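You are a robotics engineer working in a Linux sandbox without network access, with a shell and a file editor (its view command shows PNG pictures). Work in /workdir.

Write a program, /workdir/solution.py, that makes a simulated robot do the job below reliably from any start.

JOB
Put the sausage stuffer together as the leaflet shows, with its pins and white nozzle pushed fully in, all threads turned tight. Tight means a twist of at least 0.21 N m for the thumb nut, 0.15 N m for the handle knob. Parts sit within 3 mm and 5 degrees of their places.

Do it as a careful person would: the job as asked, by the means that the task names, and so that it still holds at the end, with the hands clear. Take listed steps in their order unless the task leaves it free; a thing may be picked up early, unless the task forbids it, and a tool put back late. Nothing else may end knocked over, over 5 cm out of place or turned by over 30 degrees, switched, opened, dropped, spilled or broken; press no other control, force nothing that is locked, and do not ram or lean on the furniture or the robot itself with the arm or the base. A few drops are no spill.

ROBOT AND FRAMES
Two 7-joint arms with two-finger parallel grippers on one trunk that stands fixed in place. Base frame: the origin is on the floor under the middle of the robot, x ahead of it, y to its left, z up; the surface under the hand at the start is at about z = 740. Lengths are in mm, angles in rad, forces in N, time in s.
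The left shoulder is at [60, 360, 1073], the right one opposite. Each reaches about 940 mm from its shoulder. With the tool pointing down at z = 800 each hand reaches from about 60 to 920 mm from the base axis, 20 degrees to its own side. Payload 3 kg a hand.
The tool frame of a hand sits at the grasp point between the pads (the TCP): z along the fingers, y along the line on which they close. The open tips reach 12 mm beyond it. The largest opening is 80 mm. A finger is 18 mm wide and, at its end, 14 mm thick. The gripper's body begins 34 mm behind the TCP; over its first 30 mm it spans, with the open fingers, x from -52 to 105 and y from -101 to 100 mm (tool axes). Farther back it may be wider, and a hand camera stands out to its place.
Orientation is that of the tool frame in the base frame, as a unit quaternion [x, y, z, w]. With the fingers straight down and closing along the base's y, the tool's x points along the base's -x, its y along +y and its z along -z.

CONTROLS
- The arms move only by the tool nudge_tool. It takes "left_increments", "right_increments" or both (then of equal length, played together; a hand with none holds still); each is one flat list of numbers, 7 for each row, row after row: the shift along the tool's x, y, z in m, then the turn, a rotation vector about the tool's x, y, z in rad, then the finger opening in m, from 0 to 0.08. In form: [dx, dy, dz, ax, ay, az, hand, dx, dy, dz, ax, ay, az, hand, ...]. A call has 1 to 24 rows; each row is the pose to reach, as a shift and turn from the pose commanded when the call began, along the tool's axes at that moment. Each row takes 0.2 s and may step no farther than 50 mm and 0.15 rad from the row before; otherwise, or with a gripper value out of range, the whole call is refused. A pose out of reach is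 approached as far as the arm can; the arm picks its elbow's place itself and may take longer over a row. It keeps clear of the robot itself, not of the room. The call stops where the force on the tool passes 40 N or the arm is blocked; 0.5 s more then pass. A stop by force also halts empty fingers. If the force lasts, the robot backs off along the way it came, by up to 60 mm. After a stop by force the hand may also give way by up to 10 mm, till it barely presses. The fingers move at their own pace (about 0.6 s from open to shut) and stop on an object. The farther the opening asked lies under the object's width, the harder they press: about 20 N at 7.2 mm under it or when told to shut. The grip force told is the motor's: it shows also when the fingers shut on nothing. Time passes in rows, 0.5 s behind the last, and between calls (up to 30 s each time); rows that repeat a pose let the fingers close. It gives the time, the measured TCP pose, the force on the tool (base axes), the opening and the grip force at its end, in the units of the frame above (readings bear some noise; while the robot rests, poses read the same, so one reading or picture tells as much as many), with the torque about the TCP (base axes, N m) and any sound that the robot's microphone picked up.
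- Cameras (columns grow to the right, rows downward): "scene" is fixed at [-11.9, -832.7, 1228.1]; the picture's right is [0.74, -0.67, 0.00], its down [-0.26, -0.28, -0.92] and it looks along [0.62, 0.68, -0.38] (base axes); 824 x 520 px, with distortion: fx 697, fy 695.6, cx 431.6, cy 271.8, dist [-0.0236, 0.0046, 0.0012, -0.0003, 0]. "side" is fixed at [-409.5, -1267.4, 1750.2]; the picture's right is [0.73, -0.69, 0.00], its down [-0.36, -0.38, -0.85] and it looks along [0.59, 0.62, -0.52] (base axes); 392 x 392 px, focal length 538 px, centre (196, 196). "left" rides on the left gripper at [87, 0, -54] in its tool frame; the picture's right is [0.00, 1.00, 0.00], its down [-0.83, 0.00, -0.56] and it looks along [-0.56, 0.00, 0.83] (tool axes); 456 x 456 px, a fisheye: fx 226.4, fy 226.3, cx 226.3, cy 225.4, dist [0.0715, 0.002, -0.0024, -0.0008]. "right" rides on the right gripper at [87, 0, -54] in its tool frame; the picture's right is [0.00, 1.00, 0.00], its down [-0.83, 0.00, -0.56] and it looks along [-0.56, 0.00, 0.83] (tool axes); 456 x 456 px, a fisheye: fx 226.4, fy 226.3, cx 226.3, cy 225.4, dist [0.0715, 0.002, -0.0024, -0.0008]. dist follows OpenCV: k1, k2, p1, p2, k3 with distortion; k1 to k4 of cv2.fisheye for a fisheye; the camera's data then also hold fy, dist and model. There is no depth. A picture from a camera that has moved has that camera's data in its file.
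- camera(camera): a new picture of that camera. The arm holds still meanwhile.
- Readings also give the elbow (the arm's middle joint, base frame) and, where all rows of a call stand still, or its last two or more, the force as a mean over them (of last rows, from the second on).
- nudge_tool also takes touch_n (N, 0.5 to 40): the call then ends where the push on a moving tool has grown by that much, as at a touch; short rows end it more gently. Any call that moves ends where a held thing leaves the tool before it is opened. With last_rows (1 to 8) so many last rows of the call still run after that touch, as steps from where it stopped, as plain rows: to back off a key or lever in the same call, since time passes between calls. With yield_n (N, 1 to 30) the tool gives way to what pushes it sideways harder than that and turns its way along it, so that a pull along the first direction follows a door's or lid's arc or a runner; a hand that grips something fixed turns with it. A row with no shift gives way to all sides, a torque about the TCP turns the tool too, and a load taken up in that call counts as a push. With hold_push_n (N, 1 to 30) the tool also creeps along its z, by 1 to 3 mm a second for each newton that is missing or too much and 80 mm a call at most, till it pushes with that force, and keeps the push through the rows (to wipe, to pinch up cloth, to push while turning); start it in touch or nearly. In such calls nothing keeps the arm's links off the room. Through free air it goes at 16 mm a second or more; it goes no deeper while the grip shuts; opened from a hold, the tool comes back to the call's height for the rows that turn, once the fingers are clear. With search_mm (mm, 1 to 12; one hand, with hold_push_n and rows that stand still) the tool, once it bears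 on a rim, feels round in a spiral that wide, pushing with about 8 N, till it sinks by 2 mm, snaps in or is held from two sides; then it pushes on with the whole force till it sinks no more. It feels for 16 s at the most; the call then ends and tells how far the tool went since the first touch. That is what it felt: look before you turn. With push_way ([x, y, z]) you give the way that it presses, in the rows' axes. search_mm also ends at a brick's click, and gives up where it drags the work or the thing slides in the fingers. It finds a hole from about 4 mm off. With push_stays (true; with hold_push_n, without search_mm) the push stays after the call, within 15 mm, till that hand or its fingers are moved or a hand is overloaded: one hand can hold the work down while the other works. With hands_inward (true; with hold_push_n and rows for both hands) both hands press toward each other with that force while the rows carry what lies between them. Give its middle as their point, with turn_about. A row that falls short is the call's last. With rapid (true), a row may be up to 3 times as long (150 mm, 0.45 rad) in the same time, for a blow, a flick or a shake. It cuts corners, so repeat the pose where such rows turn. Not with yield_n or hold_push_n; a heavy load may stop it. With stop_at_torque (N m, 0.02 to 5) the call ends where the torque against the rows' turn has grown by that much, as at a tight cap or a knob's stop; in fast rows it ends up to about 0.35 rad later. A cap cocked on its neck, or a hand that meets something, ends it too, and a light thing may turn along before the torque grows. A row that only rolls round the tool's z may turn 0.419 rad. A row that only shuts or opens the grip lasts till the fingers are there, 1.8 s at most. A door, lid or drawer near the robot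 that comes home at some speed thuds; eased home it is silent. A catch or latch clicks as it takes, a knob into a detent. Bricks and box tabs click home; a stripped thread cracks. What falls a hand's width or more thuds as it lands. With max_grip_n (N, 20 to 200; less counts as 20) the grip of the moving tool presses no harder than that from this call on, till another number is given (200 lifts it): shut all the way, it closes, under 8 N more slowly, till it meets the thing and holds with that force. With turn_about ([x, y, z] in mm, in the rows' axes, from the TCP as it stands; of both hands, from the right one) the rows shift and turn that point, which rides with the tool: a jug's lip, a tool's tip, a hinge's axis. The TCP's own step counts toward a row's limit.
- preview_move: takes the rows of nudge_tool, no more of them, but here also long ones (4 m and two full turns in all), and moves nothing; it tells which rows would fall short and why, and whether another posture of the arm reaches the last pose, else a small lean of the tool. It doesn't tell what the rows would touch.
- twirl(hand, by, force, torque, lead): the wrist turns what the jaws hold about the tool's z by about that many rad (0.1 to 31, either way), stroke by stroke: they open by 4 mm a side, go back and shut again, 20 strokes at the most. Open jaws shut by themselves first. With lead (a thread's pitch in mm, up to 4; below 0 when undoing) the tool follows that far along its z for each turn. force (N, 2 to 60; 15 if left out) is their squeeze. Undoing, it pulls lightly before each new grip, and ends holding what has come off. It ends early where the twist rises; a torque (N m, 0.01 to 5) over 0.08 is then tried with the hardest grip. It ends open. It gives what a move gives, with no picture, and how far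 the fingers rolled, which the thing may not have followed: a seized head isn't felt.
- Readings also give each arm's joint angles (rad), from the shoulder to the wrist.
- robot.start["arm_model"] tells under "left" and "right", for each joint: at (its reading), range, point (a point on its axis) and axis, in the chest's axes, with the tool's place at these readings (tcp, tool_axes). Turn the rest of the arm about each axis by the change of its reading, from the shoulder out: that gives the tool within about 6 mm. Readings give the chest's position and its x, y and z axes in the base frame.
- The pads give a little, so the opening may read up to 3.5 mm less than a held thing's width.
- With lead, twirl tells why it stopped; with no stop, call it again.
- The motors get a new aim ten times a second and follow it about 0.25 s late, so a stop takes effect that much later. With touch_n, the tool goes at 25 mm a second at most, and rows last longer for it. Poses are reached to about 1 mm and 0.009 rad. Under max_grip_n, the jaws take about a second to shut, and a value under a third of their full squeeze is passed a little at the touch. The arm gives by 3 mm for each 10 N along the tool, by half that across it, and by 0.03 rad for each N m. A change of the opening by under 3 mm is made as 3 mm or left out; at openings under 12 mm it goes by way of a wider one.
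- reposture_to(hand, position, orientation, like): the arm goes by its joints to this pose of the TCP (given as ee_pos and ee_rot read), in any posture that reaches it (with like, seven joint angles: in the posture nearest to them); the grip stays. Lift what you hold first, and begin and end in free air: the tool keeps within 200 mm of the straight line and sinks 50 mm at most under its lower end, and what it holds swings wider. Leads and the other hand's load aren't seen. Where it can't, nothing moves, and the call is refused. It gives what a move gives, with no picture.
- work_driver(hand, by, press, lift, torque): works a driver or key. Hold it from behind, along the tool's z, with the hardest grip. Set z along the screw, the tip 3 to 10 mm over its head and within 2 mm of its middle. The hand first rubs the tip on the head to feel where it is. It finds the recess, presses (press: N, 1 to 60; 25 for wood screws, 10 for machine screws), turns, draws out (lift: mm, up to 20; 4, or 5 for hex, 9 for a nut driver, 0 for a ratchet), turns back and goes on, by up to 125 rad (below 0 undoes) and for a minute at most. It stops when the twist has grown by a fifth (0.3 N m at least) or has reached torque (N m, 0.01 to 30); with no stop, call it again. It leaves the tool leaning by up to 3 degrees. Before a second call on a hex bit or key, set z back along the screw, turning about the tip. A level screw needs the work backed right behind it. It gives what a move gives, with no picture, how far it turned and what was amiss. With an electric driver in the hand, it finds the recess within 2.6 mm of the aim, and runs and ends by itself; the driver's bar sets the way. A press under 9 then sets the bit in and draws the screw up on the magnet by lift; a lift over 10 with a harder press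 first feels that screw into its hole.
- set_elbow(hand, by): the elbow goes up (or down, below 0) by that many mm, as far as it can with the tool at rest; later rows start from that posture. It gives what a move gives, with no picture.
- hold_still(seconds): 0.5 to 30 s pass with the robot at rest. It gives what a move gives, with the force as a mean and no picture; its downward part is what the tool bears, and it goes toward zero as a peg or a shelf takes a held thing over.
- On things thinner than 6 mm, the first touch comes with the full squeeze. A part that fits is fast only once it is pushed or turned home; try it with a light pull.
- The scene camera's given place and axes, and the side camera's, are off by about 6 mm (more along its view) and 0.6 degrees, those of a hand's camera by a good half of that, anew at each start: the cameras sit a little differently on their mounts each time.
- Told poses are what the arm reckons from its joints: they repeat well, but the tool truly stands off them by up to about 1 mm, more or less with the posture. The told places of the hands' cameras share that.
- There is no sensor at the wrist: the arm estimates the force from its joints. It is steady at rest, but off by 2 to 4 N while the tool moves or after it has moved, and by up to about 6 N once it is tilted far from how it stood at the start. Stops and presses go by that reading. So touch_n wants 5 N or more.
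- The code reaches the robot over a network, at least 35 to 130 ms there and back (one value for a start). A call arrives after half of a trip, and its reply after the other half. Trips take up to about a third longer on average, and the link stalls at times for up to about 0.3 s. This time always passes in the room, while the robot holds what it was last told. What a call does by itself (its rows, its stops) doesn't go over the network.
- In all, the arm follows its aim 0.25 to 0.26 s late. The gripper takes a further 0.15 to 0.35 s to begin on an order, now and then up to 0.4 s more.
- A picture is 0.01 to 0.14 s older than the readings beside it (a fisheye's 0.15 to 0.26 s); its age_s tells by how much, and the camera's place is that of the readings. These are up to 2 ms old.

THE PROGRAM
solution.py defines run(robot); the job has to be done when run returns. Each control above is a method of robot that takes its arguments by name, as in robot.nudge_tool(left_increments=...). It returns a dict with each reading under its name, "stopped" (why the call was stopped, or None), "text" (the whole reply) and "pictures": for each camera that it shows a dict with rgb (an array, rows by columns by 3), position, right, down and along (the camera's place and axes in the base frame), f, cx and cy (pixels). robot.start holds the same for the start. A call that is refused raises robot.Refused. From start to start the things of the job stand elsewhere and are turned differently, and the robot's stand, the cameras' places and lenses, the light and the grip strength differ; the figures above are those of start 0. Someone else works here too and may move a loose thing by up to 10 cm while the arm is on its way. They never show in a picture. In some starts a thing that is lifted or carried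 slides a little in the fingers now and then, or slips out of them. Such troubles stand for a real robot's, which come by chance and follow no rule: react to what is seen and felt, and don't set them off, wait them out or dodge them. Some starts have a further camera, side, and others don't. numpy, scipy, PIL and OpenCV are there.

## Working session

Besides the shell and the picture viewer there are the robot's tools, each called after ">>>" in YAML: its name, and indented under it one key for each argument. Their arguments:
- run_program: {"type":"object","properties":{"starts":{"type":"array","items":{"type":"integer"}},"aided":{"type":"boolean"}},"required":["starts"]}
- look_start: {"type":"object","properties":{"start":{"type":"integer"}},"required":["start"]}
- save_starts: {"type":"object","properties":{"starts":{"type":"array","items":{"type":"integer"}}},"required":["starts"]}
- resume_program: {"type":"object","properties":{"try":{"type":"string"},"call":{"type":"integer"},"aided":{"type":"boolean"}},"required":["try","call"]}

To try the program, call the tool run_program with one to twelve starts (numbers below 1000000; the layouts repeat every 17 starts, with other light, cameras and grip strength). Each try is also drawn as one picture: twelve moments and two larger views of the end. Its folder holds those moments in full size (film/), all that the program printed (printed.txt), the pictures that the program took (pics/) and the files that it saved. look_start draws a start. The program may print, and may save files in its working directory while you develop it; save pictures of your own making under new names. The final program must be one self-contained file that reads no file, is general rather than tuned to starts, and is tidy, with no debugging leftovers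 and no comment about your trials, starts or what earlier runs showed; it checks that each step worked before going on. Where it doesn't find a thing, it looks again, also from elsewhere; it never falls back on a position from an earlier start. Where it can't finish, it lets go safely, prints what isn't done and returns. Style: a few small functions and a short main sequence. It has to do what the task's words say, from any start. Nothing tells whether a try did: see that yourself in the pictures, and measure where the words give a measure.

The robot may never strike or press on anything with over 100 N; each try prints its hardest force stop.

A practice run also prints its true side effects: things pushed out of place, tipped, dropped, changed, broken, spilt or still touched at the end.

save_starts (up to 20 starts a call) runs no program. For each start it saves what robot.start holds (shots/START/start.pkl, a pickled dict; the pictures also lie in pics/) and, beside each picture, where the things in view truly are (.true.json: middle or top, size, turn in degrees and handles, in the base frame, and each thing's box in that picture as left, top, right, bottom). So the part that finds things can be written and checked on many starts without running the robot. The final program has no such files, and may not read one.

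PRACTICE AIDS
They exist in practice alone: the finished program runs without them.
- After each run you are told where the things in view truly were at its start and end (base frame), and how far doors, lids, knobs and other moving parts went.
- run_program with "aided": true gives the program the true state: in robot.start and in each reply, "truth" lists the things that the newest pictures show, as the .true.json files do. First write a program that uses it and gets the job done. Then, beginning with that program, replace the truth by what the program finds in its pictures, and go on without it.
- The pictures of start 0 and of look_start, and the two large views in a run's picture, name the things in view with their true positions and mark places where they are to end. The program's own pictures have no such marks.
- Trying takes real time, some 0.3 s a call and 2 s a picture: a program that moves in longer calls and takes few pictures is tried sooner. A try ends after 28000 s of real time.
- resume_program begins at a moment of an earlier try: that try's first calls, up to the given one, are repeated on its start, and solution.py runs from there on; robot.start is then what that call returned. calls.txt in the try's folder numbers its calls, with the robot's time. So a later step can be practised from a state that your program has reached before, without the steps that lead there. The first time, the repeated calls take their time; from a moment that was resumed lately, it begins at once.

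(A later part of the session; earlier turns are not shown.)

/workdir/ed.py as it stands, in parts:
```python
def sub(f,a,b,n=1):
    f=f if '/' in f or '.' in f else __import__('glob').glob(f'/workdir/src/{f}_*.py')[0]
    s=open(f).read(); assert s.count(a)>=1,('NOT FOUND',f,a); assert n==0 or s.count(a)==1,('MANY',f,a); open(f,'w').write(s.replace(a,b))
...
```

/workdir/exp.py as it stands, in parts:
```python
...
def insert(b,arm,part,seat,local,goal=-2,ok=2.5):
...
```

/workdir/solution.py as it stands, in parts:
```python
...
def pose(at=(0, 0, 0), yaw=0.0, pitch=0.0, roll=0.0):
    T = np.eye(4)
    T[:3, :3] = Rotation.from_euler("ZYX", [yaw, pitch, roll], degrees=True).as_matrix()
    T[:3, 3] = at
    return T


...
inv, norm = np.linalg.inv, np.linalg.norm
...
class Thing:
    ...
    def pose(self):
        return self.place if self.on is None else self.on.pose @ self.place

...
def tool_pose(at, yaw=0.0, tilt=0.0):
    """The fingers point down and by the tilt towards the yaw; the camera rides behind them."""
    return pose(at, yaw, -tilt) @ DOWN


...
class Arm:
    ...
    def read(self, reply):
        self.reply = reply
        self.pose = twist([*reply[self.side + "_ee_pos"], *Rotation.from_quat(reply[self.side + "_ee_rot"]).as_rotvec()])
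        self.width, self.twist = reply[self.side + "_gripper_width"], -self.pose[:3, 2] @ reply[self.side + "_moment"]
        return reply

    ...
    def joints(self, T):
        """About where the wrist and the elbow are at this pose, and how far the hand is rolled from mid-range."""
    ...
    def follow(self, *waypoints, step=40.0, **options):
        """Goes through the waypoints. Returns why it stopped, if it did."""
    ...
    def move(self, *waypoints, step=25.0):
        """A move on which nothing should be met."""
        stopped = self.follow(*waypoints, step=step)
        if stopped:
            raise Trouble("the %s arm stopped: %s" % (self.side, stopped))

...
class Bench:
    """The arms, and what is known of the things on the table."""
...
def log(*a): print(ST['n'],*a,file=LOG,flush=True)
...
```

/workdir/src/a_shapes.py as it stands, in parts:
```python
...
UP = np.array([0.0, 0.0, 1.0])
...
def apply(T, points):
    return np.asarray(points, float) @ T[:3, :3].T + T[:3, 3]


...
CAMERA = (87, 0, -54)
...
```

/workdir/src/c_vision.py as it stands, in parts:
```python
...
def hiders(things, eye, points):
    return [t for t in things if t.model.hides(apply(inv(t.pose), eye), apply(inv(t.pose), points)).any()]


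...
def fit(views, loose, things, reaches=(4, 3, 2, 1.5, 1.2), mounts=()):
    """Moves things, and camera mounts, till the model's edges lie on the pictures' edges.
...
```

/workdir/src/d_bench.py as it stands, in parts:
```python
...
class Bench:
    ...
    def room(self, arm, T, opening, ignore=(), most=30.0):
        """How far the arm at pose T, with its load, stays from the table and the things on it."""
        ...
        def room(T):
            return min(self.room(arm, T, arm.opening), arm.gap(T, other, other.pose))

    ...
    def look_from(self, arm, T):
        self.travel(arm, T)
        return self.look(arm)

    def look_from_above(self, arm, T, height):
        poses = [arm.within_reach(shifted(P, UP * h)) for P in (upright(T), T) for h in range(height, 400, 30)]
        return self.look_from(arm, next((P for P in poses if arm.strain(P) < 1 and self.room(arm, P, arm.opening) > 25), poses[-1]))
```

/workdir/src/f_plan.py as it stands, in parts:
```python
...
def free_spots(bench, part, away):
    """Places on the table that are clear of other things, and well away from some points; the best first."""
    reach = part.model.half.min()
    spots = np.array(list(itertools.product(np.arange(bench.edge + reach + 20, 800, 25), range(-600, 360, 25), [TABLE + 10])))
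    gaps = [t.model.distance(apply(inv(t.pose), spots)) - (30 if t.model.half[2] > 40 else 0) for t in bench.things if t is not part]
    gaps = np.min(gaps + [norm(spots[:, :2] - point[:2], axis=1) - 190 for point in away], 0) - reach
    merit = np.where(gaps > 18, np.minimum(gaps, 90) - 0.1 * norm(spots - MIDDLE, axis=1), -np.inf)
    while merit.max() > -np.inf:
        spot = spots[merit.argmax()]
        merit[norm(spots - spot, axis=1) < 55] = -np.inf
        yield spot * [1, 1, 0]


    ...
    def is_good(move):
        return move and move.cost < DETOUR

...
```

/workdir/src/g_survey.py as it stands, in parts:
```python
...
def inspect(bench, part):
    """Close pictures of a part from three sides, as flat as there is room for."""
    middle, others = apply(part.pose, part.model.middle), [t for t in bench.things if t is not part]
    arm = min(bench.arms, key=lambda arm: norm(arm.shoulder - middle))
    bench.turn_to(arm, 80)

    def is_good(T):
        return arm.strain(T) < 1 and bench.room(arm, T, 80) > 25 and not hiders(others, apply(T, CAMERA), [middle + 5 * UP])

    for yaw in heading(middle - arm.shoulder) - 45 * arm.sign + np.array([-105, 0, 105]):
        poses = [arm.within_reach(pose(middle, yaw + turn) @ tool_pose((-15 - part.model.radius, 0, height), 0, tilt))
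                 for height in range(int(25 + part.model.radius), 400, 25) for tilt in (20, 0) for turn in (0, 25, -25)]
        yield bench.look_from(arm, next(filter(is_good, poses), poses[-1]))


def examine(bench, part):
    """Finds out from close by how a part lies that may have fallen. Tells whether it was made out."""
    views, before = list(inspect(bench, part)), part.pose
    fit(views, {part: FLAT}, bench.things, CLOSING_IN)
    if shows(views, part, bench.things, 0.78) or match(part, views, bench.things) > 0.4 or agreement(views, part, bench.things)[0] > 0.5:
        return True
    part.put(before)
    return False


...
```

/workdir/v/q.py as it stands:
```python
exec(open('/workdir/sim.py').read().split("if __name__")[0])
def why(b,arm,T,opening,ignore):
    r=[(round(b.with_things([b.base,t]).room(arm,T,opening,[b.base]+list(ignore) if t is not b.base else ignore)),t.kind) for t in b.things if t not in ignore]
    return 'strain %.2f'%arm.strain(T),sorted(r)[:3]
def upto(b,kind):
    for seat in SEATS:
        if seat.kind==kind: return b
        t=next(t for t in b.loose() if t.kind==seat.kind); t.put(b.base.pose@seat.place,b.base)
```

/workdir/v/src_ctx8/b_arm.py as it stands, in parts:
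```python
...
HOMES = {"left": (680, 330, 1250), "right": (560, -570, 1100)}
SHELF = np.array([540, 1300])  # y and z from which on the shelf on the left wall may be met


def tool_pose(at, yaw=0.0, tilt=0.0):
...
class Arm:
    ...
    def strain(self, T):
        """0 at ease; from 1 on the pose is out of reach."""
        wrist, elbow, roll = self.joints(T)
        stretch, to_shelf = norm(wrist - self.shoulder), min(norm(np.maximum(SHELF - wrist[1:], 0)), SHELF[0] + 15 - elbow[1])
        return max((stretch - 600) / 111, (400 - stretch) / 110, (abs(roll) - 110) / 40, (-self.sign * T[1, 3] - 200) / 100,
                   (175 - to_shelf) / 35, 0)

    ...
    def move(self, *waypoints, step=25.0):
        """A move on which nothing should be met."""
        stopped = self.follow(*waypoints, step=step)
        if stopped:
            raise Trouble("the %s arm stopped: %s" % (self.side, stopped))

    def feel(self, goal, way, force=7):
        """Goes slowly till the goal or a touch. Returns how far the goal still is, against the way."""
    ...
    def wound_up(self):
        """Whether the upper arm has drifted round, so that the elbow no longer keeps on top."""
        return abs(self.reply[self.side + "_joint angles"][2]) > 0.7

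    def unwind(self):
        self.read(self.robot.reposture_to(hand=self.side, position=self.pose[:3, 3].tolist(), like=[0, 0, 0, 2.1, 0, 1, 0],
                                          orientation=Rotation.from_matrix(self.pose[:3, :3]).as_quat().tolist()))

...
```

```bash
cd /workdir; cat build.py; cat v/x_rec.py | head -60; cat > v/x_el.py <<'E'
def experiment(R):
    b=Bench(R); r,l=b.arms
    def show(tag): log(tag,l.pose[:3,3].round(),'elbow',np.round(l.reply['left_elbow']),'model',l.joints(l.pose)[1].round(),np.round(l.reply['left_joint angles'],2).tolist(),'t',l.reply['clock'])
    r.move(r.home,step=40)
    show('start')
    for rep in range(2):
      for at,yaw,tilt in (((680,330,1250),0,0),((441,-245,1100),-60,0),((441,-245,1050),-60,30),((500,50,1100),-30,30),((560,280,1100),30,30),((560,280,1050),90,0),((760,280,1100),-120,20),((760,0,1100),-120,20),((560,200,1100),90,20),((680,330,1250),0,0)):
        s=l.follow(tool_pose(at,yaw,tilt)); show('go %s'%s)
        if rep:
            p=l.pose; rr=l.read(R.set_elbow(hand='left',by=100)); show('   set_elbow %s %.1f'%(rr['stopped'],norm((l.pose-p)[:3,3])))
    log(rr['text'])
    log(R.preview_move(left_increments=[0,0.1,0,0,0,0,0.08])['text'])
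E
python build.py dev 'EXP=v/x_el.py'; tail -3 solution.py | cut -c1-150
```

```text
# python build.py            -> final solution.py
# python build.py dev [X=..] -> with the development wrapper; e.g. STOP=3 RESUME='"path"' EXP=file
import glob,sys
s=''.join(open(f).read() for f in sorted(glob.glob('/workdir/src/[a-z]_*.py')))
if len(sys.argv)>1:
    s+='\n'+''.join(a+'\n' for a in sys.argv[2:] if not a.startswith('EXP='))+open('/workdir/devtail.py').read()+''.join(open(a[4:]).read() for a in sys.argv[2:] if a.startswith('EXP='))
compile(s,'solution.py','exec'); open('/workdir/solution.py','w').write(s); print(len(s.split('\n')),'lines')

def experiment(R):
    rng=np.random.default_rng(int(R.start['left_ee_pos'][0]*1000+R.start['right_ee_pos'][1]*10)%100000+5)
    b=Bench(R); survey(b); n=0
    for t in [b.things[i] for i in rng.permutation(len(b.things)) if b.things[i].kind in ('nut','knob','pin','bar','cover','handle')]:
        if n>=3: break
        if t.kind in('nut','knob') and n==2 or t.kind not in('nut','knob') and n<2 and rng.random()<.7: continue
        h=cheapest(x._replace(cost=x.cost+x.grip.cost) for x in holds(b,t,t.pose,itertools.product(b.arms,GRIPS[t.kind])))
        try:
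            if not h or not take(b,t,h): log('SKIP',t.kind); continue
        except Trouble as e:
            log('TROUBLE0',e)
        else:
            a=h.arm; T=shifted(a.pose,UP*rng.uniform(-15,25))
            for _ in range(20):
                P=jogged(T,np.r_[0,0,0,unit(np.r_[rng.normal(size=2),0])*rng.uniform(.3,.9)*(1 if t.kind in('nut','knob') else .3)])
                if a.strain(P)<.9 and b.room(a,P,50)>10: T=P; break
            a.move(T); a.jaws(h.grip.opening); a.read(R.hold_still(seconds=2))
        n+=1; log('DROP',t.kind,t.pose[:3,3])
        for tries in range(4):
            try:
                let_go(b); survey(b)
                for _ in range(7):
                    t=next((u for u in b.doubtful if abs(u.pose[2,2]-rests(u.kind)[0][2,2])>.05 or clearance(u.model,u.pose)>2),None)
                    if not t: break
                    m=hand_over(b,t) or put_aside(b,t,[]); _nm(0,m,b,None)
                    if not m: raise Trouble('no move')
                    if isinstance(m,Drag): shove(b,m)
                    elif take(b,m.part,m.pick): put_down(b,m.part,m.put,rest_of(m.part.kind,m.pick.place)==0)
                log('RECOVERED'); b.doubtful.clear(); break
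            except Trouble as e: log('TROUBLE',e)
        else: log('GAVE UP'); break
    let_go(b); ST['all']=[]; tour(b,pose()); b.look(b.arms[0])
    log('FINAL',{(u['name'],u['tilt'],u['centre'][2]) for u in ST['all'] if u['tilt']>3 and NAMES.get(u['name'])!='white nozzle'})
1926 lines
            p=l.pose; rr=l.read(R.set_elbow(hand='left',by=100)); show('   set_elbow %s %.1f'%(rr['stopped'],norm((l.pose-p)[:3,3])))
    log(rr['text'])
    log(R.preview_move(left_increments=[0,0.1,0,0,0,0,0.08])['text'])
```

>>> run_program:
  starts: [1]

```text
start 1: the program ran to its end; ended at 87 s after 36 calls; force stops 0; side effects: none; picture: runs/064_start1/film.png
truly, at the start (base frame, mm): stuffer base middle [672.0, -140.0, 768.0], turned -88.0 degrees; column middle [717.0, 186.0, 834.0], turned -62.0 degrees; lock pin middle [783.0, -255.0, 748.0], turned -177.0 degrees; column middle [742.0, 137.0, 834.0], turned -62.0 degrees; lock pin middle [520.0, -208.0, 748.0], turned -161.0 degrees; stuffer barrel middle [785.0, -389.0, 797.0], turned 152.0 degrees; wide nozzle middle [677.0, 112.0, 770.0], turned -44.0 degrees; plunger middle [774.0, -552.0, 850.0], turned -82.0 degrees; barrel cover middle [625.0, -469.0, 754.0], turned -129.0 degrees; cross bar middle [580.0, 130.0, 746.0], turned -90.0 degrees; plunger handle middle [511.0, 185.0, 748.0], turned -112.0 degrees; narrow nozzle middle [767.0, 90.0, 827.0], turned -62.0 degrees; thumb nut middle [469.0, 60.0, 751.0], turned 55.0 degrees; thumb nut middle [550.0, -277.0, 751.0], turned 175.0 degrees; handle knob middle [483.0, -311.0, 752.0], turned 136.0 degrees; parts holder middle [707.0, 125.0, 767.0], turned -62.0 degrees
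truly, at the end (base frame, mm): stuffer base middle [672.0, -140.0, 768.0], turned -88.0 degrees; column middle [717.0, 186.0, 834.0], turned -62.0 degrees; lock pin middle [783.0, -255.0, 748.0], turned -177.0 degrees; column middle [742.0, 137.0, 834.0], turned -62.0 degrees; lock pin middle [520.0, -208.0, 748.0], turned -161.0 degrees; stuffer barrel middle [785.0, -389.0, 797.0], turned 152.0 degrees; wide nozzle middle [677.0, 112.0, 770.0], turned -44.0 degrees; plunger middle [774.0, -552.0, 850.0], turned -82.0 degrees; barrel cover middle [625.0, -469.0, 754.0], turned -129.0 degrees; cross bar middle [580.0, 130.0, 746.0], turned -90.0 degrees; plunger handle middle [511.0, 185.0, 748.0], turned -112.0 degrees; narrow nozzle middle [767.0, 90.0, 827.0], turned -62.0 degrees; thumb nut middle [469.0, 60.0, 751.0], turned 55.0 degrees; thumb nut middle [550.0, -277.0, 751.0], turned 175.0 degrees; handle knob middle [483.0, -311.0, 752.0], turned 136.0 degrees
```

```bash
cd /workdir; cat runs/064_start1/log.txt | cut -c1-200
```

```text
1 start [ 587.0  235.0 1032.0] elbow [ 148.0  340.0 1387.0] model [ 147.0  339.0 1388.0] [0.14, 0.02, 0.1, 2.14, -0.0, 0.97, 0.23] t 0.0
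2 go None [ 680.0  331.0 1249.0] elbow [ 211.0  353.0 1362.0] model [ 211.0  353.0 1363.0] [0.04, 0.23, 0.01, 1.31, -0.0, 1.6, 0.05] t 4.2
3 go None [ 443.0 -246.0 1101.0] elbow [ 218.0  179.0 1294.0] model [ 186.0  161.0 1300.0] [0.7, 0.59, 0.44, 1.21, -0.25, 1.4, 0.08] t 8.2
4 go None [ 441.0 -245.0 1050.0] elbow [ 189.0  231.0 1344.0] model [ 159.0  213.0 1348.0] [0.59, 0.35, 0.44, 1.88, -0.28, 0.43, 0.14] t 9.9
5 go None [ 500.0   50.0 1100.0] elbow [  49.0  340.0 1399.0] model [  53.0  347.0 1400.0] [0.35, -0.26, 0.27, 2.46, 0.06, 0.41, 0.06] t 12.1
6 go None [ 560.0  280.0 1101.0] elbow [  34.0  321.0 1396.0] model [  22.0  254.0 1380.0] [-0.2, -0.34, 0.41, 2.46, -0.37, 0.63, 1.0] t 14.8
7 go None [ 560.0  280.0 1050.0] elbow [ 108.0  339.0 1395.0] model [ 110.0  352.0 1396.0] [-0.24, -0.11, 0.4, 2.24, 0.05, 1.0, 1.7] t 17.4
9    ELBOW [321.0, 403.1, 1264.1] [759.7, 280.1, 1098.8]
9 go None [ 760.0  280.0 1099.0] elbow [ 321.0  403.0 1264.0] model [ 320.0  394.0 1269.0] [-0.35, 0.73, 0.64, 1.05, -0.08, 1.59, -1.91] t 24.6
10    !! nudge_tool left hand out of reach, approached as far as the arm can: row 7 (row 7: the arm is stretched; short by 35.0 mm and 0.0 rad) | left joints allow a turn about the tool's z of: [1.92,
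10 go it cannot get there [ 759.0   70.0 1100.0] elbow [ 360.0  264.0 1160.0] model [ 353.0  283.0 1197.0] [0.17, 1.08, 0.58, 0.37, -0.16, 1.78, -1.66] t 27.0
12 go None [ 559.0  201.0 1100.0] elbow [  80.0  149.0 1321.0] model [  97.0  238.0 1374.0] [1.87, 0.7, -1.72, 2.0, 0.36, 1.32, 1.57] t 36.2
13 go None [ 683.0  329.0 1248.0] elbow [ 222.0  285.0 1347.0] model [ 216.0  353.0 1361.0] [0.86, 0.42, -1.09, 1.28, 0.37, 1.66, -0.17] t 39.4
14 go None [ 680.0  330.0 1250.0] elbow [ 216.0  286.0 1350.0] model [ 211.0  352.0 1363.0] [0.88, 0.39, -1.1, 1.3, 0.35, 1.65, -0.15] t 40.4
15    !! set_elbow left hand out of reach, approached as far as the arm can: row 1
15    set_elbow None 0.8 [ 679.0  331.0 1251.0] elbow [ 213.0  303.0 1356.0] model [ 210.0  352.0 1363.0] [0.77, 0.33, -0.92, 1.31, 0.26, 1.63, -0.1] t 41.5
16 go None [ 441.0 -245.0 1102.0] elbow [ 155.0  141.0 1296.0] model [ 184.0  162.0 1302.0] [1.3, 0.58, -0.43, 1.21, 0.23, 1.4, -0.15] t 45.5
17    !! set_elbow left hand out of reach, approached as far as the arm can: row 1
17    set_elbow None 0.6 [ 441.0 -245.0 1102.0] elbow [ 155.0  142.0 1297.0] model [ 184.0  162.0 1302.0] [1.3, 0.58, -0.43, 1.22, 0.23, 1.39, -0.15] t 46.4
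18 go None [ 441.0 -245.0 1050.0] elbow [ 125.0  191.0 1344.0] model [ 161.0  214.0 1348.0] [1.38, 0.35, -0.39, 1.88, 0.32, 0.44, -0.26] t 48.0
19    !! set_elbow left hand out of reach, approached as far as the arm can: row 1
19    set_elbow None 0.1 [ 441.0 -245.0 1050.0] elbow [ 125.0  190.0 1344.0] model [ 161.0  214.0 1347.0] [1.38, 0.35, -0.39, 1.87, 0.32, 0.44, -0.26] t 49.0
20 go None [ 499.0   50.0 1099.0] elbow [  95.0  404.0 1395.0] model [  53.0  347.0 1400.0] [1.23, -0.3, -0.62, 2.45, -0.47, 0.45, 0.44] t 51.2
21    !! set_elbow left hand out of reach, approached as far as the arm can: row 1
21    set_elbow None 0.5 [ 499.0   50.0 1099.0] elbow [  66.0  365.0 1399.0] model [  53.0  347.0 1400.0] [0.71, -0.25, -0.09, 2.46, -0.16, 0.41, 0.21] t 52.9
22 go None [ 559.0  280.0 1100.0] elbow [  42.0  361.0 1399.0] model [  21.0  256.0 1381.0] [0.2, -0.31, 0.03, 2.45, -0.56, 0.67, 1.14] t 55.5
23    !! set_elbow left hand out of reach, approached as far as the arm can: row 1
23    set_elbow None 0.3 [ 559.0  280.0 1101.0] elbow [  42.0  361.0 1399.0] model [  21.0  256.0 1380.0] [0.2, -0.31, 0.03, 2.45, -0.56, 0.67, 1.14] t 56.4
24 go None [ 560.0  280.0 1050.0] elbow [ 110.0  352.0 1396.0] model [ 110.0  350.0 1396.0] [0.17, -0.1, -0.01, 2.24, -0.01, 1.0, 1.74] t 59.0
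25    !! set_elbow left hand out of reach, approached as far as the arm can: row 1
25    set_elbow None 0.1 [ 560.0  280.0 1050.0] elbow [ 110.0  352.0 1396.0] model [ 109.0  350.0 1396.0] [0.17, -0.1, -0.01, 2.24, -0.01, 1.0, 1.74] t 60.0
27 go None [ 760.0  281.0 1099.0] elbow [ 318.0  372.0 1273.0] model [ 320.0  394.0 1269.0] [-0.12, 0.66, 0.24, 1.05, 0.17, 1.6, -2.02] t 67.4
28    !! set_elbow left hand out of reach, approached as far as the arm can: row 1
28    set_elbow None 0.5 [ 760.0  281.0 1100.0] elbow [ 318.0  372.0 1273.0] model [ 319.0  394.0 1269.0] [-0.12, 0.66, 0.24, 1.05, 0.17, 1.6, -2.02] t 68.3
29    !! nudge_tool left hand out of reach, approached as far as the arm can: row 7 (row 7: the arm is stretched; short by 27.0 mm and 0.0 rad) | left joints allow a turn about the tool's z of: [1.92,
29 go it cannot get there [ 759.0   61.0 1100.0] elbow [ 357.0  268.0 1174.0] model [ 354.0  277.0 1191.0] [0.22, 1.01, 0.3, 0.46, 0.1, 1.73, -1.69] t 70.5
30    !! set_elbow left hand out of reach, approached as far as the arm can: row 1
30    set_elbow None 0.6 [ 759.0   62.0 1101.0] elbow [ 357.0  269.0 1175.0] model [ 354.0  278.0 1191.0] [0.22, 1.01, 0.3, 0.46, 0.1, 1.73, -1.7] t 71.6
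32 go None [ 560.0  200.0 1100.0] elbow [  79.0  135.0 1309.0] model [  98.0  240.0 1375.0] [1.86, 0.77, -1.73, 1.99, 0.43, 1.35, 1.52] t 80.4
33    !! set_elbow left hand out of reach, approached as far as the arm can: row 1
33    set_elbow None 0.4 [ 560.0  200.0 1100.0] elbow [ 112.0  281.0 1386.0] model [  98.0  240.0 1375.0] [2.03, 0.18, -1.68, 2.01, -0.16, 1.28, 1.97] t 82.0
34 go None [ 681.0  330.0 1249.0] elbow [ 219.0  290.0 1350.0] model [ 214.0  353.0 1362.0] [0.84, 0.39, -1.04, 1.29, 0.33, 1.66, -0.14] t 85.3
35    !! set_elbow left hand out of reach, approached as far as the arm can: row 1
35    set_elbow None 0.8 [ 680.0  330.0 1249.0] elbow [ 215.0  305.0 1355.0] model [ 213.0  353.0 1362.0] [0.73, 0.33, -0.87, 1.3, 0.25, 1.64, -0.09] t 86.4
35 clock: 86.4
left_ee_pos: [680.3, 329.9, 1249.3]
left_ee_rot: [-0.003, 1.0, 0.0, -0.004]
left_force: [-0.5, -1.0, 0.1]
left_moment: [0.12, -0.04, -0.09]
left_gripper_width: 80.1
left_gripper_force: 0.0
left_joint angles: [0.731, 0.326, -0.867, 1.297, 0.246, 1.635, -0.091]
left_elbow: [215.0, 304.9, 1355.1]
left hand out of reach, approached as far as the arm can: row 1
right_ee_pos: [559.9, -570.2, 1099.6]
right_ee_rot: [0.0, 1.0, 0.0, 0.0]
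right_force: [0.1, -2.7, 0.7]
right_moment: [0.36, 0.01, -0.11]
right_gripper_width: 80.1
right_gripper_force: 0.1
right_joint angles: [-0.169, -0.038, -0.225, 2.039, -0.009, 1.14, -0.391]
right_elbow: [123.9, -390.0, 1392.0]
chest position: [0.1, -0.0, 1073.1]
chest axes: [[1.0, 0.0, 0.0], [0.0, 1.0, 0.0002], [0.0, -0.0002, 1.0]]
36    !! preview_move every row is in reach
36 every row is in reach
36 END t 86/41 cpu 1 mem 92
```

```bash
cd /workdir; cat ed.py; cat > /tmp/e1.py <<'E'
import sys; sys.path.insert(0,'/workdir')
from ed import *
sub('b','''SHELF = np.array([540, 1300])  # y and z from which on the shelf on the left wall may be met
''','''SHELF = np.array([540, 1300])  # y and z from which on the shelf on the left wall may be met
POSTURES = {"left": [0.35, 0, -0.35, 2.1, 0, 1, 0], "right": [0, 0, 0, 2.1, 0, 1, 0]}  # the left elbow leans away from the shelf
''')
sub('b','''        return abs(self.reply[self.side + "_joint angles"][2]) > 0.7
''','''        return abs(self.reply[self.side + "_joint angles"][2] - POSTURES[self.side][2]) > 0.55
''')
sub('b','like=[0, 0, 0, 2.1, 0, 1, 0],','like=POSTURES[self.side],')
sub('b','''        stopped = self.follow(*waypoints, step=step)
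        if stopped:
            raise''','''        stopped = self.follow(*waypoints, step=step)
        if stopped and "blocked" in stopped:
            self.read(self.robot.set_elbow(hand=self.side, by=100))
        if stopped:
            raise''')
sub('d','''        return self.look_from(arm, next((P for P in poses if arm.strain(P) < 1 and self.room(arm, P, arm.opening) > 25), poses[-1]))
''','''        free = (P for P in poses if arm.strain(P) < 1 and self.room(arm, P, arm.opening) > 25)
        return self.look_from(arm, next(free, min(reversed(poses), key=lambda P: max(arm.strain(P), 1))))
''')
sub('f','range(-600, 360, 25)','range(-600, 310, 25)')
sub('g','''    def is_good(T):
        return arm.strain(T) < 1 and bench.room(arm, T, 80) > 25 and not hiders(others, apply(T, CAMERA), [middle + 5 * UP])

''','')
sub('g','''        yield bench.look_from(arm, next(filter(is_good, poses), poses[-1]))
''','''        poses = [T for T in poses if arm.strain(T) < 0.9 and bench.room(arm, T, 80) > 25]
        if poses:
            yield bench.look_from(arm, min(poses, key=lambda T: len(hiders(others, apply(T, CAMERA), [middle + 5 * UP]))))
''')
sub('g','''    views, before = list(inspect(bench, part)), part.pose
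    fit(''','''    views, before = list(inspect(bench, part)), part.pose
    if not views:
        return False
    fit(''')
E
python /tmp/e1.py; python build.py; export OMP_NUM_THREADS=1; time python sim.py 0 5 2>&1 | tail -8 | cut -c1-200; cat v/p1.py | head -40
```

```text
def sub(f,a,b,n=1):
    f=f if '/' in f or '.' in f else __import__('glob').glob(f'/workdir/src/{f}_*.py')[0]
    s=open(f).read(); assert s.count(a)>=1,('NOT FOUND',f,a); assert n==0 or s.count(a)==1,('MANY',f,a); open(f,'w').write(s.replace(a,b))
def between(f,a,b,new):
    f=f if '/' in f or '.' in f else __import__('glob').glob(f'/workdir/src/{f}_*.py')[0]
    s=open(f).read(); i=s.index(a); j=s.index(b,i+1) if b else len(s); open(f,'w').write(s[:i]+new+s[j:])
1794 lines
0 base [ 640. -150.] -90: >nut:r6 yell:r3 colu:l1 colu:r8 >pin:l8 pin:l3 >barr:r1 >pin:l13 pin:r4 barr:r0 whit:r4 plun:r0 cove:r2 bar:r10 nut:r2 (r135) nut:r2 (r135) hand:r2 knob:r2 (l90)  25s
5 base [743. -27.] -96: >hand:r12 DRAG base [-30   0] (o0 c2) yell:l8 colu:l1 colu:l4 DRAG bar [-31. 105.] (o48 c25) pin:l4 >pin:r6 pin:l3 barr:r2 >whit:l3 whit:r2 plun:r5 cove:r2 bar:l15 nut:l3 (l135
exec(open('/workdir/v/q.py').read())
C=['0/e108','1/e108','2/e81','2/e180','3/e84','3/e360','7/e242','11/e143','12/e83','12/e252','13/e83','0/e422']
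for c in C[int(sys.argv[1])::2]:
    b=load_state('/workdir/runs/062_start%s.pkl'%c); t=next(iter(b.doubtful)); s='%s %s r%d:'%(c,t.kind,rest_of(t.kind,t.pose)); t0=time.time()
    for n in range(6):
        if rest_of(t.kind,t.pose)==0: break
        m=hand_over(b,t) or put_aside(b,t,[])
        if not m: s+=' NONE'; break
        if isinstance(m,Drag): s+=' drag %s'%m.thing.kind; m.thing.put(shifted(m.thing.pose,m.shift)); continue
        s+=' %s g%d>r%d c%.0f'%(m.part.kind,(GRIPS[m.part.kind]+SPARE_GRIPS.get(m.part.kind,[])).index(m.pick.grip),rest_of(m.part.kind,m.put.place),m.cost); m.part.put(m.put.place)
    print(s,'%.0fs'%(time.time()-t0),flush=True)
real	1m0.959s
user	1m0.586s
sys	0m0.060s
```

```bash
cd /workdir; python build.py dev MAXSB=10; cat lg.sh; cat pr.sh
```

```text
1920 lines
#!/bin/bash
# lg.sh [run] [from call] : compact log
d=$(ls -d /workdir/runs/${1} /workdir/runs/${1:-*}_* 2>/dev/null | tail -1); echo $d; awk -v n=${2:-0} '$1+0>=n || $1!~/^[0-9]/' $d/log.txt | grep -v "^[0-9]*   stuffer.*[0-9]/[0-9]*$" | sed 's/  */ /g; s/\[ /[/g; s/\.0\([] ]\)/\1/g; s/true-est/e/; s/ yaw [-0-9]*//; s/tilt /t/; s/agr //g' | sed -E "s/(left|right) joints allow a turn[^|]*\|?//" | cut -c1-${3:-170} | head -${4:-260}
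#!/bin/bash
d=$(ls -d /workdir/runs/* | tail -1); cat $d/printed.txt | sed 's/stopped in row [0-9]* (\(left\|right\) hand): the force on the tool changed[^|]*tool got/TOUCH/; s/[a-z]* joints allow a turn[^]]*]//' | cut -c1-${1:-260}
```

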